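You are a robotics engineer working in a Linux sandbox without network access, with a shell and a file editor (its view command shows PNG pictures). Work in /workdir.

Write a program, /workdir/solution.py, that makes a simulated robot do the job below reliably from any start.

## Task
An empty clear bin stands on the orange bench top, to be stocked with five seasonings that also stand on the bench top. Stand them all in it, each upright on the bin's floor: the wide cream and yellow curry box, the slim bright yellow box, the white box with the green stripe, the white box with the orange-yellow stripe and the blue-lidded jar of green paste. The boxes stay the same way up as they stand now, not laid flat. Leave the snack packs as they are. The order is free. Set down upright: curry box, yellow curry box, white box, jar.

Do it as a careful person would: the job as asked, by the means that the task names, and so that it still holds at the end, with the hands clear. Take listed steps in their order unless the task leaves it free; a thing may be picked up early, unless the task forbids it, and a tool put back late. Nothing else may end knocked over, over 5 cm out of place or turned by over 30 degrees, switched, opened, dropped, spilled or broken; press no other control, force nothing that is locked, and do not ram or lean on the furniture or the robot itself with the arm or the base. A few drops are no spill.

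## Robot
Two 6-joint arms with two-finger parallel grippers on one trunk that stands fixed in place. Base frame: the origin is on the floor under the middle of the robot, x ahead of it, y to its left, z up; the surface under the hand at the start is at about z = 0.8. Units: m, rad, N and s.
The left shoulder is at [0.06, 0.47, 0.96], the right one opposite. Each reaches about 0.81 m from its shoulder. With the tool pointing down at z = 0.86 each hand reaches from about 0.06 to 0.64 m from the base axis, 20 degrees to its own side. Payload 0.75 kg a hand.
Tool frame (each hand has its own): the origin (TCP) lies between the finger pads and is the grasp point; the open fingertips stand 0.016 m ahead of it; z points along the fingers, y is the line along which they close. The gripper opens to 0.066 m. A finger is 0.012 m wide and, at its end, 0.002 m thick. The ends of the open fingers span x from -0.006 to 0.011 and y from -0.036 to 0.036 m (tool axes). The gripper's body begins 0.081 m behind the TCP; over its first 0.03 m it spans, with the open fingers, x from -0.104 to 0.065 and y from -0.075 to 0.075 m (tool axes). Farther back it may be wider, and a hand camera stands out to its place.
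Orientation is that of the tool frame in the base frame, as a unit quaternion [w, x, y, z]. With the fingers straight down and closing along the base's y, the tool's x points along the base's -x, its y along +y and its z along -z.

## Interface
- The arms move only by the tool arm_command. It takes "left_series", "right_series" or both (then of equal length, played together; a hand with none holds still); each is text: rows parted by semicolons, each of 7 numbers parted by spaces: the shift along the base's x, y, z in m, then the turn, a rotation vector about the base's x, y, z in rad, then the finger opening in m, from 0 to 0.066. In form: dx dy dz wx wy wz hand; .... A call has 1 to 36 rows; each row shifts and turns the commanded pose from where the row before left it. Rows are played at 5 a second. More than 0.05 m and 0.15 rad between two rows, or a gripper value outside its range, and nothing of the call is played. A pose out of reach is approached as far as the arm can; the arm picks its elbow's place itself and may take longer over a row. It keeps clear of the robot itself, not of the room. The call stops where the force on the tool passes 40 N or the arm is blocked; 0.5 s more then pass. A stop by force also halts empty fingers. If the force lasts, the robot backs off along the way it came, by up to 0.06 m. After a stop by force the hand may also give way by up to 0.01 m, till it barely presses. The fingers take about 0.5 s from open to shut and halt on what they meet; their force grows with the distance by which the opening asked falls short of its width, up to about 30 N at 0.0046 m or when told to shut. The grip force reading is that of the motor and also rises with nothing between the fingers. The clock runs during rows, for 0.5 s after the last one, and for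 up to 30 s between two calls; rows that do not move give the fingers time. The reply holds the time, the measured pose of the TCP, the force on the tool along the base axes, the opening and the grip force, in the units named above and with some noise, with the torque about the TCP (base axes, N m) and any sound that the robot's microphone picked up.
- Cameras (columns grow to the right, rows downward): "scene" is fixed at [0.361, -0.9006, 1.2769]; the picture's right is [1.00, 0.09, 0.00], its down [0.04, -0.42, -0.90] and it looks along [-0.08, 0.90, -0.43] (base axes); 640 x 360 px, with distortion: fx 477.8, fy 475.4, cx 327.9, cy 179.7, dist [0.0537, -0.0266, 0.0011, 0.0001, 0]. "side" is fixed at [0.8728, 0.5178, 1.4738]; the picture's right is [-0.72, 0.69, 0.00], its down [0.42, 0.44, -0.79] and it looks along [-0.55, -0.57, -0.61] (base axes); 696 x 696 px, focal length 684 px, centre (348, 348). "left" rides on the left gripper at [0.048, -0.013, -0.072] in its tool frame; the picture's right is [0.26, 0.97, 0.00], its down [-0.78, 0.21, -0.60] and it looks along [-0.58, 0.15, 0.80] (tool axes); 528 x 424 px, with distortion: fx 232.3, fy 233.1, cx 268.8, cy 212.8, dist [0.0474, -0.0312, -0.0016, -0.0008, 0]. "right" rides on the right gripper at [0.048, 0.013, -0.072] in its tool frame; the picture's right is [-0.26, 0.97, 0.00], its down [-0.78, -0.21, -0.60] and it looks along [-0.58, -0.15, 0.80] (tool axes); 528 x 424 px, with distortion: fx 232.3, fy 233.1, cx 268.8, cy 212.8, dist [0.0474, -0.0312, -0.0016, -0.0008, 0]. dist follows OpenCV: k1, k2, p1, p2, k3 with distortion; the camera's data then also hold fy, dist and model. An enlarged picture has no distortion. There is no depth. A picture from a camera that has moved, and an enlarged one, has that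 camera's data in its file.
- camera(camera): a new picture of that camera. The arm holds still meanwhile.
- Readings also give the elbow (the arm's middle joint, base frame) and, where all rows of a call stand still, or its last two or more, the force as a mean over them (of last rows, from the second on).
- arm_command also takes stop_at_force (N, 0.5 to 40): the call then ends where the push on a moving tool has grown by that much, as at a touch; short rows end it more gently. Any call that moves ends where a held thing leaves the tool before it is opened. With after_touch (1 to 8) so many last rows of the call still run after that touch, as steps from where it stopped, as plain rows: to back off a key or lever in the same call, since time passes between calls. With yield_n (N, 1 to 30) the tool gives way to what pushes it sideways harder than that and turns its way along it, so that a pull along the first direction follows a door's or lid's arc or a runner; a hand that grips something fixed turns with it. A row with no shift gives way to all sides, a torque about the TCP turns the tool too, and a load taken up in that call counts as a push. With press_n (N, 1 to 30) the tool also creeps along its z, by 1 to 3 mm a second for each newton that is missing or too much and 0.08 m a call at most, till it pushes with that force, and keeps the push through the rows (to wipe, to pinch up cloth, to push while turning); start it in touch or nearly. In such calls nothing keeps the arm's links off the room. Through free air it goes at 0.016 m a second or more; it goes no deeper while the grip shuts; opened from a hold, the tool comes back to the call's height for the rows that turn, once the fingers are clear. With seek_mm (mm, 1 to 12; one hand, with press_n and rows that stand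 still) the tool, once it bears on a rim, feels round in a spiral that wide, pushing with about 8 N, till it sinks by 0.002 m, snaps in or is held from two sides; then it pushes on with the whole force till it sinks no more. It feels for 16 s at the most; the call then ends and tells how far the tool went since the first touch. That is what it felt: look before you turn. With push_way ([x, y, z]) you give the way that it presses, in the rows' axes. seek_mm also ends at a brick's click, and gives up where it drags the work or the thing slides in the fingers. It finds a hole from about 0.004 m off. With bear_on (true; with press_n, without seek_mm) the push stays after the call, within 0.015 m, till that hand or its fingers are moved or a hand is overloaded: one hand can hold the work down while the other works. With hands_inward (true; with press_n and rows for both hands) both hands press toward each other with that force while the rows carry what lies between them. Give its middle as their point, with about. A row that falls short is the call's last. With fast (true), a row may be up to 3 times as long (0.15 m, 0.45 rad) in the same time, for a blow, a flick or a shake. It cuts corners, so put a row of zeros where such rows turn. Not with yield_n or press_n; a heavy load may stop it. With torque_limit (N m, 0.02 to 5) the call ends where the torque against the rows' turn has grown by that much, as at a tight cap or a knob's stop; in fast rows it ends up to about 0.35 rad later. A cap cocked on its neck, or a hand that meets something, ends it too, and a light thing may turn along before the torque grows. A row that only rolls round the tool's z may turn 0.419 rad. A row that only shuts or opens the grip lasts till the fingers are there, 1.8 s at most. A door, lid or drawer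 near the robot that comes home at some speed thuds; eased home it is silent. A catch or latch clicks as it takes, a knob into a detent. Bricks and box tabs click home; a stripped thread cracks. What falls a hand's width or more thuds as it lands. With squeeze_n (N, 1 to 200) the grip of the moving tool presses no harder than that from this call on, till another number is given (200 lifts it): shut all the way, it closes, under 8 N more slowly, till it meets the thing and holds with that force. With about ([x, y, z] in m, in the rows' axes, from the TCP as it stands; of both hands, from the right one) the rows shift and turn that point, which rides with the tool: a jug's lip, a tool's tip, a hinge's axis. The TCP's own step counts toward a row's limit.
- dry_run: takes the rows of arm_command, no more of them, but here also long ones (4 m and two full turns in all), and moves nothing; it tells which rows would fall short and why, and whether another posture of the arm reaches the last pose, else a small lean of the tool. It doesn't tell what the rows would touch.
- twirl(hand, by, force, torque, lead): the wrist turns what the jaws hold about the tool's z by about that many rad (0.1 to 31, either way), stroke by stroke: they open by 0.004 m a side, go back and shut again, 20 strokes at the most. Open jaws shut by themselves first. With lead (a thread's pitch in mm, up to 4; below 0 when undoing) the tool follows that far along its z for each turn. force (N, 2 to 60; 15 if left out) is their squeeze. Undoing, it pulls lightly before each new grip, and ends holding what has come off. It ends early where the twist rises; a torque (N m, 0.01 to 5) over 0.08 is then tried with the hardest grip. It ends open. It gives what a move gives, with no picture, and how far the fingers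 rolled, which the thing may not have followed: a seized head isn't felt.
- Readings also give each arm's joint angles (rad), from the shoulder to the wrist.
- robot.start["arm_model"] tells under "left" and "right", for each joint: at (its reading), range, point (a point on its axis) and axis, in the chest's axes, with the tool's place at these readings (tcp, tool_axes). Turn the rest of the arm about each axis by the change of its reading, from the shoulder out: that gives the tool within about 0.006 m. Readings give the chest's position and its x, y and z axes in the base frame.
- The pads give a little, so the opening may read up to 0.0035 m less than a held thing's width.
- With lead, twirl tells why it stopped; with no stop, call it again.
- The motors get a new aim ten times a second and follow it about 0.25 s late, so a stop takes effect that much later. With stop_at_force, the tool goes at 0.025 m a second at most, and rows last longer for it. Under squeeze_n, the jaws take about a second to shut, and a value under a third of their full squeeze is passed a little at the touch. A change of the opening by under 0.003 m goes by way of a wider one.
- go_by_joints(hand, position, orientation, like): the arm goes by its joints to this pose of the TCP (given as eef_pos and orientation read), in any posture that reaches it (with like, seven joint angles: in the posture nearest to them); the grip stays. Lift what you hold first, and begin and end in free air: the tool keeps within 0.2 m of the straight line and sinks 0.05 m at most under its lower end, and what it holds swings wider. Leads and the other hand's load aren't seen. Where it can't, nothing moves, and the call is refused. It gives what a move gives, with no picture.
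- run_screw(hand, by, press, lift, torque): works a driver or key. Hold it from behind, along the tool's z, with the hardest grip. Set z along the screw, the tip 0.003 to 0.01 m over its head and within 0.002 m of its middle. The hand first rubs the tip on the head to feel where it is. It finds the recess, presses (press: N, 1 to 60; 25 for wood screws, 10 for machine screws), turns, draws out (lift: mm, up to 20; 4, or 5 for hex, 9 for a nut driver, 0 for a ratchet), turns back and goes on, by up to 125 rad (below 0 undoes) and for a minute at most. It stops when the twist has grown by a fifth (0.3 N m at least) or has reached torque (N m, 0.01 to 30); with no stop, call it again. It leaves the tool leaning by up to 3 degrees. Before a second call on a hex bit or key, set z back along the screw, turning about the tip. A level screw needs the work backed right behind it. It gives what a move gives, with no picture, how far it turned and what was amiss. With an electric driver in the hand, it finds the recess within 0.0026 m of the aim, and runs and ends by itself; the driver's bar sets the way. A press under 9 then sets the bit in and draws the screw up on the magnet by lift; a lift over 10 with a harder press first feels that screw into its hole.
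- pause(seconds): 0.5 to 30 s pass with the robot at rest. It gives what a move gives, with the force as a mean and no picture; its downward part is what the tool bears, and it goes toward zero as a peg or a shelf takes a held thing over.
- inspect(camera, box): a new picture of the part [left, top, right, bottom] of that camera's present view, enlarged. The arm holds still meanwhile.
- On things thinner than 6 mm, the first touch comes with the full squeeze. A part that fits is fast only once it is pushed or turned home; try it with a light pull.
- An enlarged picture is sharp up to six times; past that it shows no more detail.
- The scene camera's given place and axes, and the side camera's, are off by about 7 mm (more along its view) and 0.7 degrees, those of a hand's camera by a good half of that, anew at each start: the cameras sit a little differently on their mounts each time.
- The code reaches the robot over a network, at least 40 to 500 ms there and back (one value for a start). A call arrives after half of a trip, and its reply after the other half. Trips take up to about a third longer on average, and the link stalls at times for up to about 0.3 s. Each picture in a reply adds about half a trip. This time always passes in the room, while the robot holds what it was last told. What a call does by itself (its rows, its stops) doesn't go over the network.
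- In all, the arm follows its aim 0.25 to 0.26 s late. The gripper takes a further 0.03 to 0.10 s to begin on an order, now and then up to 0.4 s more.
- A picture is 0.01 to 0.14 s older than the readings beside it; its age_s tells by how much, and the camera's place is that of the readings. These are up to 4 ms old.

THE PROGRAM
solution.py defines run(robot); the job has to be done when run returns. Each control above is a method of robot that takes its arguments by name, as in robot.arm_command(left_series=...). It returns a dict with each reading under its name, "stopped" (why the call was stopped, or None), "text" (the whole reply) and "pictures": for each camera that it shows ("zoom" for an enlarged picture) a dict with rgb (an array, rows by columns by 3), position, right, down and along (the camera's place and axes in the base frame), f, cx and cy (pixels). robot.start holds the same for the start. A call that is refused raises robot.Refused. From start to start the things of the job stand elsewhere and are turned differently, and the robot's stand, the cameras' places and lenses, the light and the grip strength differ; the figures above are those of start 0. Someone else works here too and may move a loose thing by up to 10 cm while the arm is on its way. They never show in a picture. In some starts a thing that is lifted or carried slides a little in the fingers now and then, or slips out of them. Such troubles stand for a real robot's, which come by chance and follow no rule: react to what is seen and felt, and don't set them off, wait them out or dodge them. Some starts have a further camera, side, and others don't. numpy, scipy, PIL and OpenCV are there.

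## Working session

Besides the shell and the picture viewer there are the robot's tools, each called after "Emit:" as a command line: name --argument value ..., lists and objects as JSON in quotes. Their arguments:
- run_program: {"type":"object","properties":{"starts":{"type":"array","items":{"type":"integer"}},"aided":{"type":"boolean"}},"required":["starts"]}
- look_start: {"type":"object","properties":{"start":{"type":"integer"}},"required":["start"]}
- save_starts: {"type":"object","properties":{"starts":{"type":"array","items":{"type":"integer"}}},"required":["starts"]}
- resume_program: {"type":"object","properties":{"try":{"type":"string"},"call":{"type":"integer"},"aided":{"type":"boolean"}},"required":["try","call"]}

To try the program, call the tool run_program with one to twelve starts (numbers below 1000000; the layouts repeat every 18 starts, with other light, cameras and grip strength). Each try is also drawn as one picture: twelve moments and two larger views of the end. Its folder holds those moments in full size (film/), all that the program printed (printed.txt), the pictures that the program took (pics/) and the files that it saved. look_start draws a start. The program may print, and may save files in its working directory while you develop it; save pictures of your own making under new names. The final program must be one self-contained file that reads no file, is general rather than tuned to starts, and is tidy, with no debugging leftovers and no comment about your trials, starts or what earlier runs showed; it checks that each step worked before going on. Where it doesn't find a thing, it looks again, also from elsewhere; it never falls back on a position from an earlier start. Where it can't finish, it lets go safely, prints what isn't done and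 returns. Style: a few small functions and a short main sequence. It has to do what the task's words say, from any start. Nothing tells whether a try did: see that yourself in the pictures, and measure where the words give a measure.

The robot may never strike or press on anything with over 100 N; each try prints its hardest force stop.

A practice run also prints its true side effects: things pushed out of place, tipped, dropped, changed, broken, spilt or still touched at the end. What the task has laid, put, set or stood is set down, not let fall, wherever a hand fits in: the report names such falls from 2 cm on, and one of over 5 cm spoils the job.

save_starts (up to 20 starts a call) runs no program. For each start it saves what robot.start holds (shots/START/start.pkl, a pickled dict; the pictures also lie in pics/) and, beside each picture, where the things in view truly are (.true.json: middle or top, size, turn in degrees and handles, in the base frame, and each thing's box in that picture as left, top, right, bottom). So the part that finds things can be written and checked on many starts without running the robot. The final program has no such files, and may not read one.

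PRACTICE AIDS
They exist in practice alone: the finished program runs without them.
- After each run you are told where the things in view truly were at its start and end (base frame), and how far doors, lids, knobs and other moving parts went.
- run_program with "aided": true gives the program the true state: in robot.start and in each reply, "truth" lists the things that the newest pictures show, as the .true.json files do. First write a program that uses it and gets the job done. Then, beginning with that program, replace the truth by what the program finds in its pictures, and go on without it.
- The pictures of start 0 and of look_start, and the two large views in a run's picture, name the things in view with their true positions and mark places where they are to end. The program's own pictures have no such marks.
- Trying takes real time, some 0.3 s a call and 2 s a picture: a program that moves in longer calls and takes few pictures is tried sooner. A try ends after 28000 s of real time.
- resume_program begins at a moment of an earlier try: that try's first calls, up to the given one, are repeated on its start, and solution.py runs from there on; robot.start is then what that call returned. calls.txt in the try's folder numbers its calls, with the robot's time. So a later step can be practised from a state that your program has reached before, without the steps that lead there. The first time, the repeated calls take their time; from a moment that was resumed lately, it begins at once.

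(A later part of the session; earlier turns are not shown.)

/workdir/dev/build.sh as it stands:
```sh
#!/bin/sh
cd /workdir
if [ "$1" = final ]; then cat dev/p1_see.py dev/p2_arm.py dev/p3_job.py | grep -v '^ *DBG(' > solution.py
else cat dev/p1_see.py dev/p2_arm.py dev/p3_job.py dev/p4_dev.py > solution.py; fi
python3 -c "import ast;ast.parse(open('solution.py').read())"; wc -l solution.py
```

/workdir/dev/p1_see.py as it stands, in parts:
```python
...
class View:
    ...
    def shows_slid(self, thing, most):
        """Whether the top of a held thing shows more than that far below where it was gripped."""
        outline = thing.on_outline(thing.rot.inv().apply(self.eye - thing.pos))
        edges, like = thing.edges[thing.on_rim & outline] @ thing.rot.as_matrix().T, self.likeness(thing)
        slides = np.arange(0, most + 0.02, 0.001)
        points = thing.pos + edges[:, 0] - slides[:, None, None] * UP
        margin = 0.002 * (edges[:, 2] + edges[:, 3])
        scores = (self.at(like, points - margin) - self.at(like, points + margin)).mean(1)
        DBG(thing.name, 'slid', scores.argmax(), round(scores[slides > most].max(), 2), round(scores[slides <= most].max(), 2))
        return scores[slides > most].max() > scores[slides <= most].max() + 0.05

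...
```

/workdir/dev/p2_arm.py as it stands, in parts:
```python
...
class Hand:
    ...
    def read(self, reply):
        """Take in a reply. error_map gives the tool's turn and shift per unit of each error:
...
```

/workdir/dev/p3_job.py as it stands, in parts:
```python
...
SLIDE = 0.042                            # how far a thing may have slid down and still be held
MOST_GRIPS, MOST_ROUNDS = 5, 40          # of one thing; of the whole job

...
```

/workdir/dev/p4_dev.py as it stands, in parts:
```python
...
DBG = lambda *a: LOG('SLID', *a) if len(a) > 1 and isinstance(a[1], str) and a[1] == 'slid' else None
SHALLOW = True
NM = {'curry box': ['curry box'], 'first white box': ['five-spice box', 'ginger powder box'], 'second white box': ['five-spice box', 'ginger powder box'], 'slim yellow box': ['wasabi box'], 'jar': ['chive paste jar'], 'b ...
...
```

```bash
cd /workdir; python3 - <<'E'
import re
p='dev/p1_see.py'; s=open(p).read()
s=s.replace("return scores[slides > most].max() > scores[slides <= most].max() + 0.05","return scores[slides > most].max() > max(scores[slides <= most].max() + 0.05, 0.45)")
open(p,'w').write(s)
p='dev/p3_job.py'; s=open(p).read()
s=s.replace("MOST_GRIPS, MOST_ROUNDS = 5, 40 ","MOST_GRIPS, MOST_ROUNDS = 6, 40 ")
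open(p,'w').write(s)
p='dev/p4_dev.py'; s=open(p).read()
s=s.replace("SHALLOW = True","SHALLOW = False")
open(p,'w').write(s)
E
dev/build.sh; cd dev; time python3 mock.py 3 2>&1 | tail -5; cd ..; grep -h SLID runs/019_start*/log.txt | awk '{n=NF; b=$(n-1); w=$n; if (b>w+0.05) print $2,$3,b,w}' | sort -k3 -n | head -40 | tr '\n' ';'
```

```text
1165 solution.py
All five stand in the bin.
3 cpu 62 robot 280 calls 204 pics 48 in bin 5 [] {'cu': (11, 252), 'wa': (11, 187), 'fi': (15, 90), 'gi': (13, 131), 'ch': (10, 234), 'em': (16, 156)}
slim yellow 0.09 -0.02;slim yellow 0.18 0.1;slim yellow 0.41 0.2;first white 0.48 0.27;slim yellow 0.69 0.09;second white 0.7 0.4;jar slid 0.77 0.07;first white 0.82 0.3;jar slid 0.83 0.09;second white 0.83 0.4;curry box 0.87 0.37;curry box 0.9 0.41;first white 0.9 0.65;second white 0.9 0.71;jar slid 0.93 0.77;second white 0.93 0.03;curry box 0.96 0.71;curry box 0.97 0.78;jar slid 0.97 0.07;curry box 0.98 0.77;first white 1.0 0.07;slim yellow 1.0 0.08;slim yellow 1.0 0.21;slim yellow 1.0 0.52;
real	1m4.534s
user	1m0.017s
sys	0m0.799s
```

```bash
cd /workdir; dev/build.sh final; grep -n -E "DBG|LOG|SHALLOW|truth|open\(|pickle" solution.py; awk 'length>110' solution.py | wc -l; python3 -m pyflakes solution.py 2>&1 | head; cp solution.py dev/final_a.py
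```

```text
1065 solution.py
0
python3.13: No module named pyflakes
```

Emit:
run_program --starts '[60,61,62,63,64,65,66,67,68,69,70,71]'

```text
start 60: the program ran to its end; ended at 368 s after 224 calls; force stops 0; side effects: none; picture: runs/020_start60/film.png
truly, at the start (base frame, m): curry box middle [0.379, 0.174, 0.836], turned -62.0 degrees; empty bin top [0.439, -0.108, 0.804], turned -1.0 degrees; wasabi box middle [0.48, 0.2, 0.857], turned -104.0 degrees; five-spice box middle [0.284, -0.391, 0.835], turned 14.0 degrees; ginger powder box middle [0.414, -0.346, 0.835], turned -58.0 degrees; chive paste jar middle [0.389, 0.38, 0.861], turned 105.0 degrees; empty bin middle [0.439, -0.108, 0.85], turned -1.0 degrees; cocoa biscuit pack middle [0.699, -0.122, 0.81], turned 34.0 degrees
truly, at the end (base frame, m): curry box middle [0.39, -0.046, 0.84], turned -91.0 degrees; empty bin top [0.439, -0.108, 0.804], turned -1.0 degrees; wasabi box middle [0.451, -0.01, 0.861], turned -92.0 degrees; five-spice box middle [0.486, -0.156, 0.839], turned -1.0 degrees; ginger powder box middle [0.475, -0.07, 0.839], turned -1.0 degrees; chive paste jar middle [0.378, -0.156, 0.865], turned 29.0 degrees
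truly, parts that move: left bench drawer slides from 0 (shut) to 380 (open) mm: 0 at the start, 0 to 0 on the way, 0 at the end; right bench drawer slides from 0 (shut) to 380 (open) mm: 0 at the start, 0 to 0 on the way, 0 at the end; scan key slides from 0 (shut) to 2 (open) mm: -0 at the start, -0 to -0 on the way, -0 at the end
All five stand in the bin.

start 61: the program ran to its end; ended at 489 s after 241 calls; force stops 0; side effects: none; picture: runs/020_start61/film.png
truly, at the start (base frame, m): curry box middle [0.334, 0.299, 0.836], turned 88.0 degrees; empty bin top [0.344, -0.007, 0.804], turned 95.0 degrees; wasabi box middle [0.522, 0.24, 0.857], turned 66.0 degrees; five-spice box middle [0.268, -0.359, 0.835], turned -71.0 degrees; ginger powder box middle [0.415, -0.389, 0.835], turned -158.0 degrees; chive paste jar middle [0.485, 0.322, 0.861], turned 153.0 degrees; empty bin middle [0.344, -0.007, 0.85], turned 95.0 degrees; cocoa biscuit pack middle [0.699, -0.072, 0.81], turned 34.0 degrees; cocoa biscuit pack middle [0.704, 0.19, 0.81], turned -124.0 degrees
truly, at the end (base frame, m): curry box middle [0.359, 0.027, 0.84], turned -174.0 degrees; empty bin top [0.344, -0.007, 0.804], turned 95.0 degrees; wasabi box middle [0.248, -0.029, 0.861], turned -86.0 degrees; five-spice box middle [0.297, -0.06, 0.839], turned -85.0 degrees; ginger powder box middle [0.384, -0.05, 0.839], turned -85.0 degrees; chive paste jar middle [0.264, 0.05, 0.865], turned 97.0 degrees
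truly, parts that move: left bench drawer slides from 0 (shut) to 380 (open) mm: 0 at the start, 0 to 0 on the way, 0 at the end; right bench drawer slides from 0 (shut) to 380 (open) mm: 0 at the start, 0 to 0 on the way, 0 at the end; scan key slides from 0 (shut) to 2 (open) mm: -0 at the start, -0 to -0 on the way, -0 at the end
All five stand in the bin.

start 62: the program ran to its end; ended at 402 s after 234 calls; force stops 0; side effects: none; picture: runs/020_start62/film.png
truly, at the start (base frame, m): curry box middle [0.485, 0.125, 0.836], turned -70.0 degrees; empty bin top [0.386, -0.112, 0.804], turned 4.0 degrees; wasabi box middle [0.588, 0.172, 0.857], turned -91.0 degrees; five-spice box middle [0.366, -0.477, 0.835], turned -145.0 degrees; ginger powder box middle [0.538, -0.329, 0.835], turned 31.0 degrees; chive paste jar middle [0.444, 0.322, 0.861], turned 107.0 degrees; empty bin middle [0.386, -0.112, 0.85], turned 4.0 degrees; left bench drawer middle [0.47, 0.23, 0.645], slid to 0.0 (shut 0.0, open 0.38)
truly, at the end (base frame, m): curry box middle [0.337, -0.057, 0.84], turned -86.0 degrees; empty bin top [0.386, -0.112, 0.804], turned 4.0 degrees; wasabi box middle [0.421, -0.036, 0.861], turned -175.0 degrees; five-spice box middle [0.419, -0.079, 0.839], turned -176.0 degrees; ginger powder box middle [0.427, -0.171, 0.839], turned 94.0 degrees; chive paste jar middle [0.332, -0.166, 0.865], turned -9.0 degrees
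truly, parts that move: left bench drawer slides from 0 (shut) to 380 (open) mm: 0 at the start, 0 to 0 on the way, 0 at the end; scan key slides from 0 (shut) to 2 (open) mm: -0 at the start, -0 to -0 on the way, -0 at the end
All five stand in the bin.

start 63: the program ran to its end; ended at 413 s after 227 calls; force stops 0; side effects: none; picture: runs/020_start63/film.png
truly, at the start (base frame, m): curry box middle [0.327, 0.33, 0.836], turned -134.0 degrees; empty bin top [0.404, 0.001, 0.804], turned -96.0 degrees; wasabi box middle [0.507, 0.188, 0.857], turned -124.0 degrees; five-spice box middle [0.306, -0.387, 0.835], turned 55.0 degrees; ginger powder box middle [0.503, -0.358, 0.835], turned -165.0 degrees; chive paste jar middle [0.524, 0.32, 0.861], turned -87.0 degrees; empty bin middle [0.404, 0.001, 0.85], turned -96.0 degrees; left bench drawer middle [0.47, 0.28, 0.645], slid to 0.0 (shut 0.0, open 0.38); cocoa biscuit pack middle [0.754, 0.14, 0.81], turned -124.0 degrees
truly, at the end (base frame, m): curry box middle [0.365, 0.047, 0.84], turned 173.0 degrees; empty bin top [0.404, 0.001, 0.804], turned -96.0 degrees; wasabi box middle [0.315, -0.024, 0.861], turned -96.0 degrees; five-spice box middle [0.366, -0.042, 0.839], turned 83.0 degrees; ginger powder box middle [0.444, -0.051, 0.839], turned -96.0 degrees; chive paste jar middle [0.485, 0.053, 0.865], turned -78.0 degrees
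truly, parts that move: left bench drawer slides from 0 (shut) to 380 (open) mm: 0 at the start, 0 to 0 on the way, 0 at the end; right bench drawer slides from 0 (shut) to 380 (open) mm: 0 at the start, 0 to 0 on the way, 0 at the end; scan key slides from 0 (shut) to 2 (open) mm: -0 at the start, -0 to -0 on the way, -0 at the end
All five stand in the bin.

start 64: the program ran to its end; ended at 416 s after 228 calls; force stops 0; side effects: none; picture: runs/020_start64/film.png
truly, at the start (base frame, m): curry box middle [0.262, 0.233, 0.836], turned 122.0 degrees; empty bin top [0.365, -0.042, 0.804], turned 176.0 degrees; wasabi box middle [0.363, 0.263, 0.857], turned -138.0 degrees; five-spice box middle [0.282, -0.345, 0.835], turned -139.0 degrees; ginger powder box middle [0.372, -0.29, 0.835], turned 88.0 degrees; chive paste jar middle [0.516, 0.248, 0.861], turned 128.0 degrees; empty bin middle [0.365, -0.042, 0.85], turned 176.0 degrees; cocoa biscuit pack middle [0.699, -0.122, 0.81], turned 34.0 degrees; cocoa biscuit pack middle [0.704, 0.14, 0.81], turned -124.0 degrees
truly, at the end (base frame, m): curry box middle [0.411, 0.008, 0.84], turned 176.0 degrees; empty bin top [0.365, -0.042, 0.804], turned 176.0 degrees; wasabi box middle [0.296, -0.009, 0.861], turned 175.0 degrees; five-spice box middle [0.399, -0.097, 0.839], turned -94.0 degrees; ginger powder box middle [0.315, -0.089, 0.839], turned -4.0 degrees; chive paste jar middle [0.313, 0.051, 0.865], turned 17.0 degrees
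truly, parts that move: left bench drawer slides from 0 (shut) to 380 (open) mm: 0 at the start, 0 to 0 on the way, 0 at the end; right bench drawer slides from 0 (shut) to 380 (open) mm: 0 at the start, 0 to 0 on the way, 0 at the end; scan key slides from 0 (shut) to 2 (open) mm: -0 at the start, -0 to -0 on the way, -0 at the end
All five stand in the bin.

start 65: the program ran to its end; ended at 336 s after 217 calls; force stops 0; side effects: none; picture: runs/020_start65/film.png
truly, at the start (base frame, m): curry box middle [0.335, 0.203, 0.836], turned -28.0 degrees; empty bin top [0.455, -0.047, 0.804], turned 78.0 degrees; wasabi box middle [0.45, 0.297, 0.857], turned 164.0 degrees; five-spice box middle [0.349, -0.253, 0.835], turned -175.0 degrees; ginger powder box middle [0.358, -0.395, 0.835], turned 73.0 degrees; chive paste jar middle [0.539, 0.263, 0.861], turned -154.0 degrees; empty bin middle [0.455, -0.047, 0.85], turned 78.0 degrees; cocoa biscuit pack middle [0.704, 0.14, 0.81], turned -124.0 degrees; butter biscuit pack middle [0.65, 0.44, 0.81], turned -65.0 degrees; cocoa biscuit pack middle [0.699, -0.122, 0.81], turned 34.0 degrees; tomato rusk bag middle [0.57, 0.54, 0.823], turned -102.0 degrees
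truly, at the end (base frame, m): curry box middle [0.415, -0.003, 0.84], turned -13.0 degrees; empty bin top [0.455, -0.047, 0.804], turned 78.0 degrees; wasabi box middle [0.4, 0.05, 0.861], turned 78.0 degrees; five-spice box middle [0.48, -0.098, 0.839], turned -103.0 degrees; ginger powder box middle [0.393, -0.082, 0.839], turned 78.0 degrees; chive paste jar middle [0.529, 0.002, 0.865], turned -149.0 degrees
truly, parts that move: left bench drawer slides from 0 (shut) to 380 (open) mm: 0 at the start, 0 to 0 on the way, 0 at the end; right bench drawer slides from 0 (shut) to 380 (open) mm: 0 at the start, 0 to 0 on the way, 0 at the end; scan key slides from 0 (shut) to 2 (open) mm: -0 at the start, -0 to -0 on the way, -0 at the end
All five stand in the bin.

start 66: the program ran to its end; ended at 365 s after 221 calls; force stops 0; side effects: none; picture: runs/020_start66/film.png
truly, at the start (base frame, m): curry box middle [0.403, 0.268, 0.836], turned 174.0 degrees; empty bin top [0.435, -0.031, 0.804], turned 1.0 degrees; wasabi box middle [0.539, 0.198, 0.857], turned 47.0 degrees; five-spice box middle [0.369, -0.357, 0.835], turned -115.0 degrees; ginger powder box middle [0.56, -0.321, 0.835], turned -100.0 degrees; chive paste jar middle [0.353, 0.396, 0.861], turned -70.0 degrees; empty bin middle [0.435, -0.031, 0.85], turned 1.0 degrees; left bench drawer middle [0.47, 0.33, 0.645], slid to 0.0 (shut 0.0, open 0.38); right bench drawer middle [0.47, -0.35, 0.645], slid to 0.0 (shut 0.0, open 0.38)
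truly, at the end (base frame, m): curry box middle [0.448, 0.004, 0.84], turned 180.0 degrees; empty bin top [0.435, -0.031, 0.804], turned 1.0 degrees; wasabi box middle [0.443, 0.056, 0.861], turned 0.0 degrees; five-spice box middle [0.402, -0.084, 0.839], turned -89.0 degrees; ginger powder box middle [0.483, -0.078, 0.839], turned -179.0 degrees; chive paste jar middle [0.361, 0.054, 0.865], turned 158.0 degrees
truly, parts that move: left bench drawer slides from 0 (shut) to 380 (open) mm: 0 at the start, 0 to 0 on the way, 0 at the end; right bench drawer slides from 0 (shut) to 380 (open) mm: 0 at the start, 0 to 0 on the way, 0 at the end
All five stand in the bin.

start 67: the program ran to its end; ended at 479 s after 237 calls; force stops 0; side effects: none; picture: runs/020_start67/film.png
truly, at the start (base frame, m): curry box middle [0.318, 0.178, 0.836], turned 27.0 degrees; empty bin top [0.345, -0.014, 0.804], turned 89.0 degrees; wasabi box middle [0.565, 0.216, 0.857], turned 6.0 degrees; five-spice box middle [0.273, -0.342, 0.835], turned 58.0 degrees; ginger powder box middle [0.45, -0.218, 0.835], turned 52.0 degrees; chive paste jar middle [0.491, 0.36, 0.861], turned 37.0 degrees; empty bin middle [0.345, -0.014, 0.85], turned 89.0 degrees; cocoa biscuit pack middle [0.699, -0.072, 0.81], turned 34.0 degrees; cocoa biscuit pack middle [0.704, 0.19, 0.81], turned -124.0 degrees
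truly, at the end (base frame, m): curry box middle [0.395, 0.018, 0.84], turned 177.0 degrees; empty bin top [0.345, -0.014, 0.804], turned 89.0 degrees; wasabi box middle [0.307, -0.087, 0.861], turned -92.0 degrees; five-spice box middle [0.393, -0.061, 0.839], turned 89.0 degrees; ginger powder box middle [0.28, -0.022, 0.839], turned -1.0 degrees; chive paste jar middle [0.27, 0.047, 0.865], turned -98.0 degrees
truly, parts that move: left bench drawer slides from 0 (shut) to 380 (open) mm: 0 at the start, 0 to 0 on the way, 0 at the end; right bench drawer slides from 0 (shut) to 380 (open) mm: 0 at the start, 0 to 0 on the way, 0 at the end; scan key slides from 0 (shut) to 2 (open) mm: -0 at the start, -0 to -0 on the way, -0 at the end
All five stand in the bin.

start 68: the program ran to its end; ended at 357 s after 226 calls; force stops 0; side effects: none; picture: runs/020_start68/film.png
truly, at the start (base frame, m): curry box middle [0.281, 0.194, 0.836], turned 171.0 degrees; empty bin top [0.44, 0.002, 0.804], turned -90.0 degrees; wasabi box middle [0.482, 0.179, 0.857], turned -115.0 degrees; five-spice box middle [0.392, -0.206, 0.835], turned -65.0 degrees; ginger powder box middle [0.563, -0.187, 0.835], turned -58.0 degrees; chive paste jar middle [0.351, 0.457, 0.861], turned 84.0 degrees; empty bin middle [0.44, 0.002, 0.85], turned -90.0 degrees; cocoa biscuit pack middle [0.699, -0.072, 0.81], turned 34.0 degrees; left bench drawer middle [0.42, 0.33, 0.645], slid to 0.0 (shut 0.0, open 0.38)
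truly, at the end (base frame, m): curry box middle [0.467, -0.033, 0.84], turned 90.0 degrees; empty bin top [0.44, 0.002, 0.804], turned -90.0 degrees; wasabi box middle [0.454, 0.073, 0.861], turned -90.0 degrees; five-spice box middle [0.379, 0.05, 0.839], turned -90.0 degrees; ginger powder box middle [0.377, -0.032, 0.839], turned -180.0 degrees; chive paste jar middle [0.515, 0.062, 0.865], turned 144.0 degrees
truly, parts that move: left bench drawer slides from 0 (shut) to 380 (open) mm: 0 at the start, 0 to 0 on the way, 0 at the end; right bench drawer slides from 0 (shut) to 380 (open) mm: 0 at the start, 0 to 0 on the way, 0 at the end
All five stand in the bin.

start 69: the program ran to its end; ended at 405 s after 233 calls; force stops 0; side effects: none; picture: runs/020_start69/film.png
truly, at the start (base frame, m): curry box middle [0.266, 0.302, 0.836], turned -89.0 degrees; empty bin top [0.403, -0.055, 0.804], turned 9.0 degrees; wasabi box middle [0.419, 0.246, 0.857], turned 93.0 degrees; five-spice box middle [0.321, -0.289, 0.835], turned 156.0 degrees; ginger powder box middle [0.346, -0.409, 0.835], turned -163.0 degrees; chive paste jar middle [0.427, 0.407, 0.861], turned 130.0 degrees; empty bin middle [0.403, -0.055, 0.85], turned 9.0 degrees; cocoa biscuit pack middle [0.699, -0.122, 0.81], turned 34.0 degrees
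truly, at the end (base frame, m): curry box middle [0.38, -0.008, 0.84], turned -81.0 degrees; empty bin top [0.403, -0.055, 0.804], turned 9.0 degrees; wasabi box middle [0.321, -0.003, 0.861], turned -171.0 degrees; five-spice box middle [0.36, -0.112, 0.839], turned 9.0 degrees; ginger powder box middle [0.45, -0.111, 0.839], turned -81.0 degrees; chive paste jar middle [0.451, 0.015, 0.865], turned 64.0 degrees
truly, parts that move: left bench drawer slides from 0 (shut) to 380 (open) mm: 0 at the start, 0 to 0 on the way, 0 at the end; right bench drawer slides from 0 (shut) to 380 (open) mm: 0 at the start, 0 to 0 on the way, 0 at the end; scan key slides from 0 (shut) to 2 (open) mm: -0 at the start, -0 to -0 on the way, -0 at the end
All five stand in the bin.

start 70: the program ran to its end; ended at 393 s after 231 calls; force stops 0; side effects: none; picture: runs/020_start70/film.png
truly, at the start (base frame, m): curry box middle [0.315, 0.296, 0.836], turned 18.0 degrees; empty bin top [0.496, -0.079, 0.804], turned 68.0 degrees; wasabi box middle [0.539, 0.274, 0.857], turned -106.0 degrees; five-spice box middle [0.358, -0.298, 0.835], turned -177.0 degrees; ginger powder box middle [0.624, -0.306, 0.835], turned -21.0 degrees; chive paste jar middle [0.602, 0.373, 0.861], turned 50.0 degrees; empty bin middle [0.496, -0.079, 0.85], turned 68.0 degrees; left bench drawer middle [0.47, 0.33, 0.645], slid to 0.0 (shut 0.0, open 0.38); right bench drawer middle [0.469, -0.35, 0.645], slid to 0.0 (shut 0.0, open 0.38)
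truly, at the end (base frame, m): curry box middle [0.46, -0.01, 0.84], turned -23.0 degrees; empty bin top [0.496, -0.079, 0.804], turned 68.0 degrees; wasabi box middle [0.401, -0.053, 0.861], turned 158.0 degrees; five-spice box middle [0.46, -0.104, 0.839], turned -112.0 degrees; ginger powder box middle [0.539, -0.134, 0.839], turned -22.0 degrees; chive paste jar middle [0.396, -0.116, 0.865], turned -49.0 degrees
truly, parts that move: left bench drawer slides from 0 (shut) to 380 (open) mm: 0 at the start, 0 to 0 on the way, 0 at the end; right bench drawer slides from 0 (shut) to 380 (open) mm: 0 at the start, 0 to 0 on the way, 0 at the end; scan key slides from 0 (shut) to 2 (open) mm: -0 at the start, -0 to -0 on the way, -0 at the end
All five stand in the bin.

start 71: the program ran to its end; ended at 417 s after 221 calls; force stops 0; side effects: none; picture: runs/020_start71/film.png
truly, at the start (base frame, m): curry box middle [0.293, 0.272, 0.836], turned 25.0 degrees; empty bin top [0.362, -0.071, 0.804], turned -99.0 degrees; wasabi box middle [0.462, 0.188, 0.857], turned 174.0 degrees; five-spice box middle [0.275, -0.307, 0.835], turned -34.0 degrees; ginger powder box middle [0.367, -0.319, 0.835], turned -80.0 degrees; chive paste jar middle [0.38, 0.177, 0.861], turned 128.0 degrees; empty bin middle [0.362, -0.071, 0.85], turned -99.0 degrees
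truly, at the end (base frame, m): curry box middle [0.322, -0.097, 0.84], turned -100.0 degrees; empty bin top [0.362, -0.071, 0.804], turned -99.0 degrees; wasabi box middle [0.354, 0.003, 0.861], turned 85.0 degrees; five-spice box middle [0.418, -0.03, 0.839], turned 81.0 degrees; ginger powder box middle [0.415, -0.115, 0.839], turned 171.0 degrees; chive paste jar middle [0.302, -0.001, 0.865], turned 149.0 degrees
truly, parts that move: left bench drawer slides from 0 (shut) to 380 (open) mm: 0 at the start, 0 to 0 on the way, 0 at the end; right bench drawer slides from 0 (shut) to 380 (open) mm: 0 at the start, 0 to 0 on the way, 0 at the end
All five stand in the bin.
```

View /workdir/runs/020_start61/film.png

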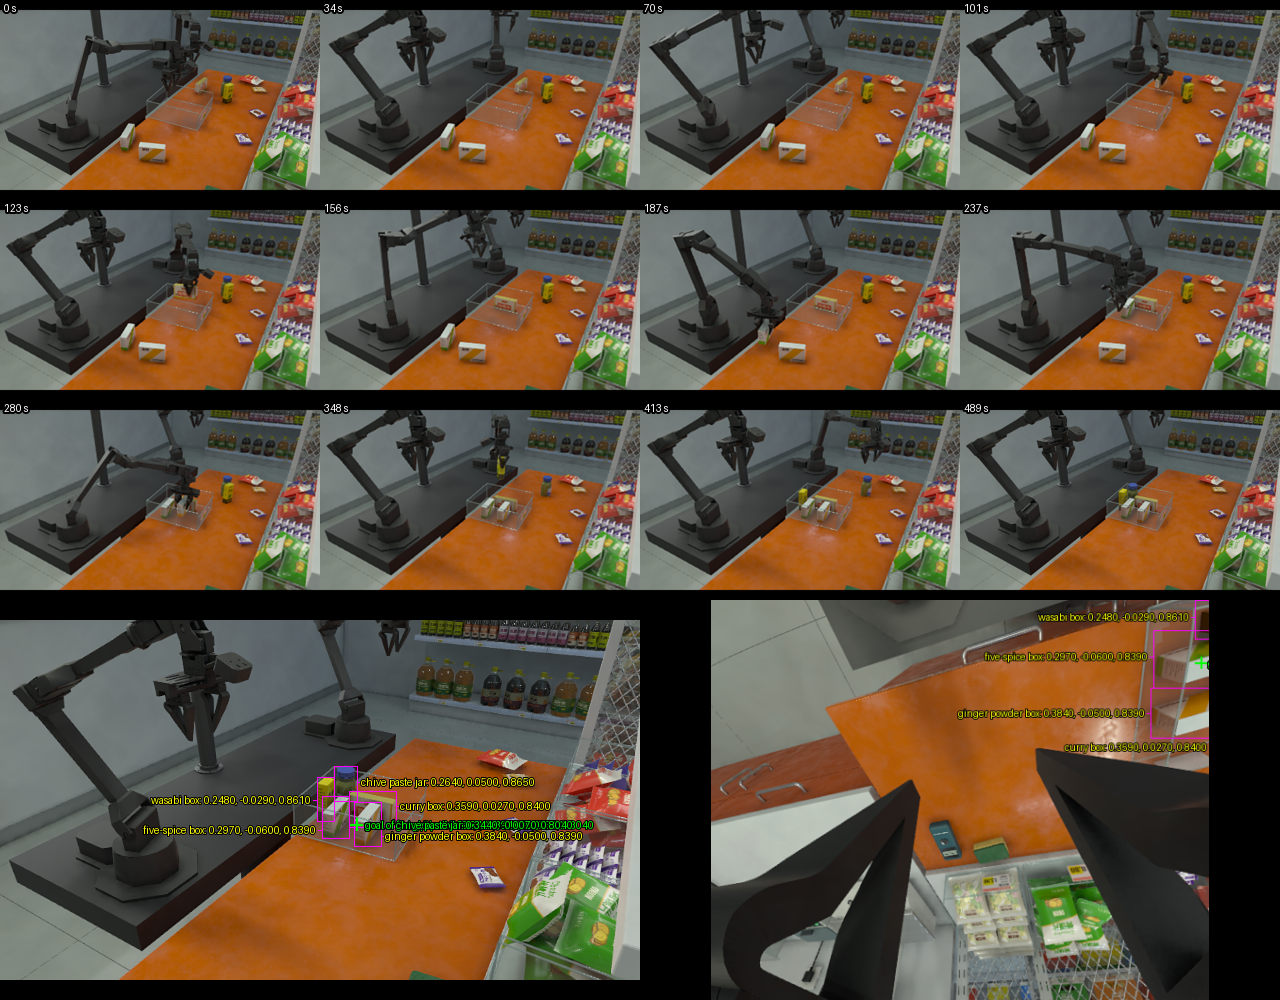

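```bash
cd /workdir; ls runs/020_start61 runs/020_start61/film; cat runs/020_start61/printed.txt; grep -l "slipped out" runs/*/printed.txt | tr '\n' ' '; echo; grep -h "given up" runs/01[0-3]*/printed.txt | sort | uniq -c | sort -rn | head
```

```text
runs/020_start61:
calls.txt
film
film.png
pics
printed.txt
solution.py

runs/020_start61/film:
00_0s.png
01_34s.png
02_70s.png
03_101s.png
04_123s.png
05_156s.png
06_187s.png
07_237s.png
08_280s.png
09_348s.png
10_413s.png
11_489s.png
All five stand in the bin.
runs/008_start23/printed.txt runs/010_start18/printed.txt runs/010_start19/printed.txt runs/011_start32/printed.txt runs/013_start50/printed.txt runs/019_start188/printed.txt 
      6 Step given up: the curry box is not where it was
      5 Step given up: the slim yellow box is not where it was
      5 Step given up: the jar is not where it was
      2 Step given up: the jar slipped out
      2 Step given up: the first white box is not where it was
      1 Step given up: the second white box slipped out
      1 Step given up: the curry box slipped out
```

Emit:
run_program --starts '[1008,2359,31412,40413,52718,66119,70720,81235,93454,120305,271834,777777]'

```text
start 1008: the program ran to its end; ended at 406 s after 226 calls; force stops 0; side effects: none; picture: runs/021_start1008/film.png
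truly, at the start (base frame, m): curry box middle [0.409, 0.122, 0.836], turned 121.0 degrees; empty bin top [0.367, -0.094, 0.804], turned 92.0 degrees; wasabi box middle [0.447, 0.24, 0.857], turned -39.0 degrees; five-spice box middle [0.305, -0.383, 0.835], turned -89.0 degrees; ginger powder box middle [0.541, -0.369, 0.835], turned 74.0 degrees; chive paste jar middle [0.488, 0.35, 0.861], turned -174.0 degrees; empty bin middle [0.367, -0.094, 0.85], turned 92.0 degrees; left bench drawer middle [0.42, 0.23, 0.645], slid to 0.0 (shut 0.0, open 0.38); cocoa biscuit pack middle [0.704, 0.09, 0.81], turned -124.0 degrees
truly, at the end (base frame, m): curry box middle [0.302, -0.06, 0.84], turned 92.0 degrees; empty bin top [0.367, -0.094, 0.804], turned 92.0 degrees; wasabi box middle [0.377, -0.034, 0.861], turned -88.0 degrees; five-spice box middle [0.344, -0.145, 0.839], turned -89.0 degrees; ginger powder box middle [0.428, -0.125, 0.839], turned 2.0 degrees; chive paste jar middle [0.439, -0.054, 0.865], turned -157.0 degrees
truly, parts that move: left bench drawer slides from 0 (shut) to 380 (open) mm: 0 at the start, 0 to 0 on the way, 0 at the end; right bench drawer slides from 0 (shut) to 380 (open) mm: 0 at the start, 0 to 0 on the way, 0 at the end
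All five stand in the bin.

start 2359: the program ran to its end; ended at 444 s after 265 calls; force stops 0; side effects: none; picture: runs/021_start2359/film.png
truly, at the start (base frame, m): curry box middle [0.417, 0.144, 0.836], turned -15.0 degrees; empty bin top [0.359, -0.038, 0.804], turned 91.0 degrees; wasabi box middle [0.533, 0.28, 0.857], turned 149.0 degrees; five-spice box middle [0.349, -0.414, 0.835], turned -164.0 degrees; ginger powder box middle [0.379, -0.322, 0.835], turned 138.0 degrees; chive paste jar middle [0.436, 0.293, 0.861], turned -160.0 degrees; empty bin middle [0.359, -0.038, 0.85], turned 91.0 degrees; cocoa biscuit pack middle [0.699, -0.122, 0.81], turned 34.0 degrees; left bench drawer middle [0.42, 0.28, 0.645], slid to 0.0 (shut 0.0, open 0.38); cocoa biscuit pack middle [0.704, 0.14, 0.81], turned -124.0 degrees; right bench drawer middle [0.42, -0.4, 0.645], slid to 0.0 (shut 0.0, open 0.38)
truly, at the end (base frame, m): curry box middle [0.407, -0.004, 0.84], turned 1.0 degrees; empty bin top [0.359, -0.038, 0.804], turned 91.0 degrees; wasabi box middle [0.31, -0.112, 0.861], turned -179.0 degrees; five-spice box middle [0.394, -0.082, 0.839], turned -88.0 degrees; ginger powder box middle [0.293, -0.05, 0.839], turned -178.0 degrees; chive paste jar middle [0.292, 0.021, 0.865], turned 151.0 degrees
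truly, parts that move: left bench drawer slides from 0 (shut) to 380 (open) mm: 0 at the start, 0 to 0 on the way, 0 at the end; right bench drawer slides from 0 (shut) to 380 (open) mm: 0 at the start, 0 to 0 on the way, 0 at the end; scan key slides from 0 (shut) to 2 (open) mm: -0 at the start, -0 to -0 on the way, -0 at the end
Step given up: the jar is not where it was
All five stand in the bin.

start 31412: the program ran to its end; ended at 350 s after 213 calls; force stops 0; side effects: none; picture: runs/021_start31412/film.png
truly, at the start (base frame, m): curry box middle [0.332, 0.323, 0.836], turned -83.0 degrees; empty bin top [0.356, -0.04, 0.804], turned -2.0 degrees; wasabi box middle [0.543, 0.152, 0.857], turned 61.0 degrees; five-spice box middle [0.363, -0.295, 0.835], turned 93.0 degrees; ginger powder box middle [0.492, -0.27, 0.835], turned -26.0 degrees; chive paste jar middle [0.459, 0.325, 0.861], turned -69.0 degrees; empty bin middle [0.356, -0.04, 0.85], turned -2.0 degrees
truly, at the end (base frame, m): curry box middle [0.395, -0.004, 0.84], turned -2.0 degrees; empty bin top [0.356, -0.04, 0.804], turned -2.0 degrees; wasabi box middle [0.383, 0.051, 0.861], turned -2.0 degrees; five-spice box middle [0.305, -0.089, 0.839], turned -2.0 degrees; ginger powder box middle [0.388, -0.092, 0.839], turned 88.0 degrees; chive paste jar middle [0.299, 0.049, 0.865], turned 5.0 degrees
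truly, parts that move: left bench drawer slides from 0 (shut) to 380 (open) mm: 0 at the start, 0 to 0 on the way, 0 at the end; right bench drawer slides from 0 (shut) to 380 (open) mm: 0 at the start, 0 to 0 on the way, 0 at the end
All five stand in the bin.

start 40413: the program ran to its end; ended at 399 s after 226 calls; force stops 0; side effects: none; picture: runs/021_start40413/film.png
truly, at the start (base frame, m): curry box middle [0.316, 0.071, 0.836], turned -3.0 degrees; empty bin top [0.359, -0.183, 0.804], turned -6.0 degrees; wasabi box middle [0.578, 0.126, 0.857], turned -100.0 degrees; five-spice box middle [0.318, -0.429, 0.835], turned -118.0 degrees; ginger powder box middle [0.553, -0.325, 0.835], turned 66.0 degrees; chive paste jar middle [0.383, 0.218, 0.861], turned -38.0 degrees; empty bin middle [0.359, -0.183, 0.85], turned -6.0 degrees; cocoa biscuit pack middle [0.704, 0.09, 0.81], turned -124.0 degrees; cocoa biscuit pack middle [0.699, -0.172, 0.81], turned 34.0 degrees
truly, at the end (base frame, m): curry box middle [0.387, -0.147, 0.84], turned -6.0 degrees; empty bin top [0.359, -0.183, 0.804], turned -6.0 degrees; wasabi box middle [0.376, -0.103, 0.861], turned 174.0 degrees; five-spice box middle [0.389, -0.236, 0.839], turned -96.0 degrees; ginger powder box middle [0.305, -0.225, 0.839], turned -5.0 degrees; chive paste jar middle [0.309, -0.09, 0.865], turned -88.0 degrees; empty bin middle [0.359, -0.183, 0.85], turned -6.0 degrees
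truly, parts that move: left bench drawer slides from 0 (shut) to 380 (open) mm: 0 at the start, 0 to 0 on the way, 0 at the end; scan key slides from 0 (shut) to 2 (open) mm: -0 at the start, -0 to -0 on the way, -0 at the end
All five stand in the bin.

start 52718: the program ran to its end; ended at 380 s after 234 calls; force stops 0; side effects: none; picture: runs/021_start52718/film.png
truly, at the start (base frame, m): curry box middle [0.281, 0.194, 0.836], turned 171.0 degrees; empty bin top [0.44, 0.002, 0.804], turned -90.0 degrees; wasabi box middle [0.482, 0.179, 0.857], turned -115.0 degrees; five-spice box middle [0.392, -0.206, 0.835], turned -65.0 degrees; ginger powder box middle [0.563, -0.187, 0.835], turned -58.0 degrees; chive paste jar middle [0.351, 0.457, 0.861], turned 84.0 degrees; empty bin middle [0.44, 0.002, 0.85], turned -90.0 degrees; cocoa biscuit pack middle [0.704, 0.19, 0.81], turned -124.0 degrees; left bench drawer middle [0.42, 0.33, 0.645], slid to 0.0 (shut 0.0, open 0.38)
truly, at the end (base frame, m): curry box middle [0.479, 0.037, 0.84], turned -180.0 degrees; empty bin top [0.44, 0.002, 0.804], turned -90.0 degrees; wasabi box middle [0.381, -0.07, 0.861], turned -89.0 degrees; five-spice box middle [0.464, -0.046, 0.839], turned -90.0 degrees; ginger powder box middle [0.371, -0.007, 0.839], turned -179.0 degrees; chive paste jar middle [0.367, 0.061, 0.865], turned 39.0 degrees
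truly, parts that move: left bench drawer slides from 0 (shut) to 380 (open) mm: 0 at the start, 0 to 0 on the way, 0 at the end; right bench drawer slides from 0 (shut) to 380 (open) mm: 0 at the start, 0 to 0 on the way, 0 at the end
All five stand in the bin.

start 66119: the program ran to its end; ended at 358 s after 237 calls; force stops 0; side effects: none; picture: runs/021_start66119/film.png
truly, at the start (base frame, m): curry box middle [0.262, 0.154, 0.836], turned 134.0 degrees; empty bin top [0.423, -0.072, 0.804], turned 87.0 degrees; wasabi box middle [0.523, 0.126, 0.857], turned -51.0 degrees; five-spice box middle [0.34, -0.419, 0.835], turned -140.0 degrees; ginger powder box middle [0.569, -0.36, 0.835], turned -104.0 degrees; chive paste jar middle [0.534, 0.317, 0.861], turned -131.0 degrees; empty bin middle [0.423, -0.072, 0.85], turned 87.0 degrees; cocoa biscuit pack middle [0.704, 0.09, 0.81], turned -124.0 degrees; cocoa biscuit pack middle [0.699, -0.172, 0.81], turned 34.0 degrees
truly, at the end (base frame, m): curry box middle [0.366, -0.034, 0.84], turned 86.0 degrees; empty bin top [0.423, -0.072, 0.804], turned 87.0 degrees; wasabi box middle [0.426, -0.027, 0.861], turned -4.0 degrees; five-spice box middle [0.447, -0.105, 0.839], turned 177.0 degrees; ginger powder box middle [0.476, -0.027, 0.839], turned -94.0 degrees; chive paste jar middle [0.344, -0.14, 0.865], turned 107.0 degrees
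truly, parts that move: left bench drawer slides from 0 (shut) to 380 (open) mm: 0 at the start, 0 to 0 on the way, 0 at the end; scan key slides from 0 (shut) to 2 (open) mm: -0 at the start, -0 to -0 on the way, -0 at the end
All five stand in the bin.

start 70720: the program ran to its end; ended at 433 s after 295 calls; force stops 0; side effects: none; picture: runs/021_start70720/film.png
truly, at the start (base frame, m): curry box middle [0.315, 0.296, 0.836], turned 18.0 degrees; empty bin top [0.496, -0.079, 0.804], turned 68.0 degrees; wasabi box middle [0.539, 0.274, 0.857], turned -106.0 degrees; five-spice box middle [0.358, -0.298, 0.835], turned -177.0 degrees; ginger powder box middle [0.624, -0.306, 0.835], turned -21.0 degrees; chive paste jar middle [0.602, 0.373, 0.861], turned 50.0 degrees; empty bin middle [0.496, -0.079, 0.85], turned 68.0 degrees
truly, at the end (base frame, m): curry box middle [0.461, -0.011, 0.84], turned -23.0 degrees; empty bin top [0.496, -0.079, 0.804], turned 68.0 degrees; wasabi box middle [0.406, -0.04, 0.861], turned 158.0 degrees; five-spice box middle [0.46, -0.105, 0.839], turned -112.0 degrees; ginger powder box middle [0.54, -0.134, 0.839], turned -21.0 degrees; chive paste jar middle [0.403, -0.107, 0.865], turned -47.0 degrees
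truly, parts that move: left bench drawer slides from 0 (shut) to 380 (open) mm: 0 at the start, 0 to 0 on the way, 0 at the end; right bench drawer slides from 0 (shut) to 380 (open) mm: 0 at the start, 0 to 0 on the way, 0 at the end; scan key slides from 0 (shut) to 2 (open) mm: -0 at the start, -0 to -0 on the way, -0 at the end
Step given up: the second white box slipped out
Step given up: the slim yellow box slid to the fingertips
All five stand in the bin.

start 81235: the program ran to its end; ended at 390 s after 235 calls; force stops 0; side effects: none; picture: runs/021_start81235/film.png
truly, at the start (base frame, m): curry box middle [0.417, 0.144, 0.836], turned -15.0 degrees; empty bin top [0.359, -0.038, 0.804], turned 91.0 degrees; wasabi box middle [0.533, 0.28, 0.857], turned 149.0 degrees; five-spice box middle [0.349, -0.414, 0.835], turned -164.0 degrees; ginger powder box middle [0.379, -0.322, 0.835], turned 138.0 degrees; chive paste jar middle [0.436, 0.293, 0.861], turned -160.0 degrees; empty bin middle [0.359, -0.038, 0.85], turned 91.0 degrees; cocoa biscuit pack middle [0.704, 0.14, 0.81], turned -124.0 degrees; cocoa biscuit pack middle [0.699, -0.122, 0.81], turned 34.0 degrees
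truly, at the end (base frame, m): curry box middle [0.407, -0.005, 0.84], turned 1.0 degrees; empty bin top [0.359, -0.038, 0.804], turned 91.0 degrees; wasabi box middle [0.307, -0.11, 0.861], turned -179.0 degrees; five-spice box middle [0.398, -0.084, 0.839], turned -89.0 degrees; ginger powder box middle [0.296, -0.049, 0.839], turned -178.0 degrees; chive paste jar middle [0.281, 0.023, 0.865], turned -173.0 degrees
truly, parts that move: left bench drawer slides from 0 (shut) to 380 (open) mm: 0 at the start, 0 to 0 on the way, 0 at the end; scan key slides from 0 (shut) to 2 (open) mm: -0 at the start, -0 to -0 on the way, -0 at the end; right bench drawer slides from 0 (shut) to 380 (open) mm: 0 at the start, 0 to 0 on the way, 0 at the end
All five stand in the bin.

start 93454: the program ran to its end; ended at 366 s after 224 calls; force stops 0; side effects: none; picture: runs/021_start93454/film.png
truly, at the start (base frame, m): curry box middle [0.315, 0.296, 0.836], turned 18.0 degrees; empty bin top [0.496, -0.079, 0.804], turned 68.0 degrees; wasabi box middle [0.539, 0.274, 0.857], turned -106.0 degrees; five-spice box middle [0.358, -0.298, 0.835], turned -177.0 degrees; ginger powder box middle [0.624, -0.306, 0.835], turned -21.0 degrees; chive paste jar middle [0.602, 0.373, 0.861], turned 50.0 degrees; empty bin middle [0.496, -0.079, 0.85], turned 68.0 degrees; left bench drawer middle [0.47, 0.33, 0.645], slid to 0.0 (shut 0.0, open 0.38); cocoa biscuit pack middle [0.754, 0.19, 0.81], turned -124.0 degrees
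truly, at the end (base frame, m): curry box middle [0.458, -0.011, 0.84], turned -23.0 degrees; empty bin top [0.496, -0.079, 0.804], turned 68.0 degrees; wasabi box middle [0.402, -0.052, 0.861], turned 158.0 degrees; five-spice box middle [0.46, -0.105, 0.839], turned -112.0 degrees; ginger powder box middle [0.541, -0.134, 0.839], turned -22.0 degrees; chive paste jar middle [0.396, -0.116, 0.865], turned -46.0 degrees
truly, parts that move: left bench drawer slides from 0 (shut) to 380 (open) mm: 0 at the start, 0 to 0 on the way, 0 at the end; right bench drawer slides from 0 (shut) to 380 (open) mm: 0 at the start, 0 to 0 on the way, 0 at the end; scan key slides from 0 (shut) to 2 (open) mm: -0 at the start, -0 to -0 on the way, -0 at the end
All five stand in the bin.

start 120305: the program ran to its end; ended at 381 s after 243 calls; force stops 0; side effects: none; picture: runs/021_start120305/film.png
truly, at the start (base frame, m): curry box middle [0.335, 0.203, 0.836], turned -29.0 degrees; empty bin top [0.455, -0.047, 0.804], turned 78.0 degrees; wasabi box middle [0.45, 0.297, 0.857], turned 164.0 degrees; five-spice box middle [0.349, -0.253, 0.835], turned -175.0 degrees; ginger powder box middle [0.358, -0.395, 0.835], turned 73.0 degrees; chive paste jar middle [0.539, 0.263, 0.861], turned -154.0 degrees; empty bin middle [0.455, -0.047, 0.85], turned 78.0 degrees; cocoa biscuit pack middle [0.704, 0.14, 0.81], turned -124.0 degrees; butter biscuit pack middle [0.65, 0.44, 0.81], turned -65.0 degrees; tomato rusk bag middle [0.57, 0.54, 0.823], turned -102.0 degrees
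truly, at the end (base frame, m): curry box middle [0.417, -0.002, 0.84], turned -13.0 degrees; empty bin top [0.455, -0.047, 0.804], turned 78.0 degrees; wasabi box middle [0.402, 0.051, 0.861], turned 78.0 degrees; five-spice box middle [0.396, -0.081, 0.839], turned -102.0 degrees; ginger powder box middle [0.481, -0.101, 0.839], turned 78.0 degrees; chive paste jar middle [0.527, -0.013, 0.865], turned -106.0 degrees
truly, parts that move: left bench drawer slides from 0 (shut) to 380 (open) mm: 0 at the start, 0 to 0 on the way, 0 at the end; scan key slides from 0 (shut) to 2 (open) mm: -0 at the start, -0 to -0 on the way, -0 at the end
Step given up: the jar is not where it was
All five stand in the bin.

start 271834: the program ran to its end; ended at 387 s after 231 calls; force stops 0; side effects: none; picture: runs/021_start271834/film.png
truly, at the start (base frame, m): curry box middle [0.315, 0.296, 0.836], turned 18.0 degrees; empty bin top [0.496, -0.079, 0.804], turned 68.0 degrees; wasabi box middle [0.539, 0.274, 0.857], turned -106.0 degrees; five-spice box middle [0.358, -0.298, 0.835], turned -177.0 degrees; ginger powder box middle [0.624, -0.306, 0.835], turned -21.0 degrees; chive paste jar middle [0.602, 0.373, 0.861], turned 50.0 degrees; empty bin middle [0.496, -0.079, 0.85], turned 68.0 degrees; left bench drawer middle [0.47, 0.33, 0.645], slid to 0.0 (shut 0.0, open 0.38)
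truly, at the end (base frame, m): curry box middle [0.46, -0.012, 0.84], turned -23.0 degrees; empty bin top [0.496, -0.079, 0.804], turned 68.0 degrees; wasabi box middle [0.402, -0.052, 0.861], turned 159.0 degrees; five-spice box middle [0.46, -0.106, 0.839], turned -112.0 degrees; ginger powder box middle [0.539, -0.134, 0.839], turned -22.0 degrees; chive paste jar middle [0.399, -0.116, 0.865], turned -47.0 degrees
truly, parts that move: left bench drawer slides from 0 (shut) to 380 (open) mm: 0 at the start, 0 to 0 on the way, 0 at the end; right bench drawer slides from 0 (shut) to 380 (open) mm: 0 at the start, 0 to 0 on the way, 0 at the end; scan key slides from 0 (shut) to 2 (open) mm: -0 at the start, -0 to -0 on the way, -0 at the end
All five stand in the bin.

start 777777: the program ran to its end; ended at 375 s after 240 calls; force stops 0; side effects: none; picture: runs/021_start777777/film.png
truly, at the start (base frame, m): curry box middle [0.266, 0.302, 0.836], turned -89.0 degrees; empty bin top [0.403, -0.055, 0.804], turned 9.0 degrees; wasabi box middle [0.419, 0.246, 0.857], turned 93.0 degrees; five-spice box middle [0.321, -0.289, 0.835], turned 156.0 degrees; ginger powder box middle [0.346, -0.409, 0.835], turned -163.0 degrees; chive paste jar middle [0.427, 0.407, 0.861], turned 130.0 degrees; empty bin middle [0.403, -0.055, 0.85], turned 9.0 degrees; cocoa biscuit pack middle [0.699, -0.122, 0.81], turned 34.0 degrees; cocoa biscuit pack middle [0.704, 0.14, 0.81], turned -124.0 degrees
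truly, at the end (base frame, m): curry box middle [0.356, -0.001, 0.84], turned 9.0 degrees; empty bin top [0.403, -0.055, 0.804], turned 9.0 degrees; wasabi box middle [0.366, -0.051, 0.861], turned 8.0 degrees; five-spice box middle [0.446, -0.106, 0.839], turned -81.0 degrees; ginger powder box middle [0.364, -0.11, 0.839], turned -171.0 degrees; chive paste jar middle [0.463, 0.028, 0.865], turned 108.0 degrees
truly, parts that move: left bench drawer slides from 0 (shut) to 380 (open) mm: 0 at the start, 0 to 0 on the way, 0 at the end; scan key slides from 0 (shut) to 2 (open) mm: -0 at the start, -0 to -0 on the way, -0 at the end
All five stand in the bin.
```

```bash
cd /workdir; for r in 008_start23 010_start18 010_start19 011_start32 013_start50 019_start188; do echo "## $r"; grep -B3 "slipped out" runs/$r/log.txt | grep -E "^  #|slipped|in hand" | cut -c1-120; done; echo; grep -n -i -E "thud|sound" runs/021_start70720/calls.txt | head -5; head -c 600 runs/021_start70720/calls.txt
```

```text
## 008_start23
      in hand cu(5,5,29,1)
  #41 t72.1 l n2 d[0, 1, -38] -> [377.4, -38.1, 913.0] gap0.2 F[6, -7, 2] stopped in row 2 (left hand): the held thing l
      in hand cu(2,3,48,1)
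PRINT Step given up: the curry box slipped out
## 010_start18
      in hand ja(10,0,-2 T2)
  #188 t311.2 l n3 d[2, -1, 60] -> [499.8, 358.1, 1003.2] gap0.0 F[-1, 1, -1] stopped in row 3 (left hand): the held thi
      in hand ja(-2,-12,88)
PRINT Step given up: the jar slipped out
## 010_start19
      in hand cu(2,1,0,0 T2)
  #39 t71.8 l n3 d[2, -3, 60] -> [401.8, 146.8, 937.4] gap0.0 F[1, -2, -7]  
      in hand cu(79,-17,85,-2)
PRINT Step given up: the curry box slipped out
## 011_start32
      in hand se(2,0,-3,0)
  #197 t329.9 r n3 d[4, 2, 75] -> [562.4, -180.7, 915.9] gap0.0 F[-6, -3, -8]  
      in hand se(3,-4,86,-3)
PRINT Step given up: the second white box slipped out
## 013_start50
  #618 t848.1 l n5 d[12, -136, 0] -> [354.4, 457.4, 1077.2] gap0.2 F[4, -1, 6] stopped in row 1 (left hand): the held th
      in hand ja(-28,-63,194 T90)
PRINT Step given up: the jar slipped out
## 019_start188
  #88 t171.1 l n3 d[2, -1, 66] -> [484.7, 130.5, 939.2] gap0.0 F[6, -5, -4]  
      in hand cu(23,-43,89,3 T4)
PRINT Step given up: the curry box slipped out
  #244 t475.9 r n2 d[7, -1, 56] -> [369.7, -475.1, 917.5] gap5.2 F[0, 0, -10]  
      in hand fi(-4,-6,84,3)
PRINT Step given up: the first white box slipped out

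1 0.2 s camera
2 3.0 s arm_command
3 6.2 s arm_command
4 6.3 s camera
5 9.1 s arm_command
6 9.2 s camera
7 11.3 s arm_command
8 11.4 s camera
9 13.1 s arm_command
10 13.2 s camera
11 23.1 s camera
12 24.9 s arm_command
13 26.3 s arm_command
14 27.9 s arm_command
15 28.0 s camera
16 30.7 s arm_command
17 30.8 s camera
18 33.0 s arm_command
19 33.1 s camera
20 34.9 s arm_command
21 35.0 s camera
22 46.0 s arm_command
23 47.6 s arm_command
24 49.2 s arm_command
25 50.8 s arm_command
26 51.8 s arm_command
27 51.9 s camera
28 53.2 s arm_command
29 54.2 s arm_command
30 54.3 s camera
31 55.9 s arm_c
```

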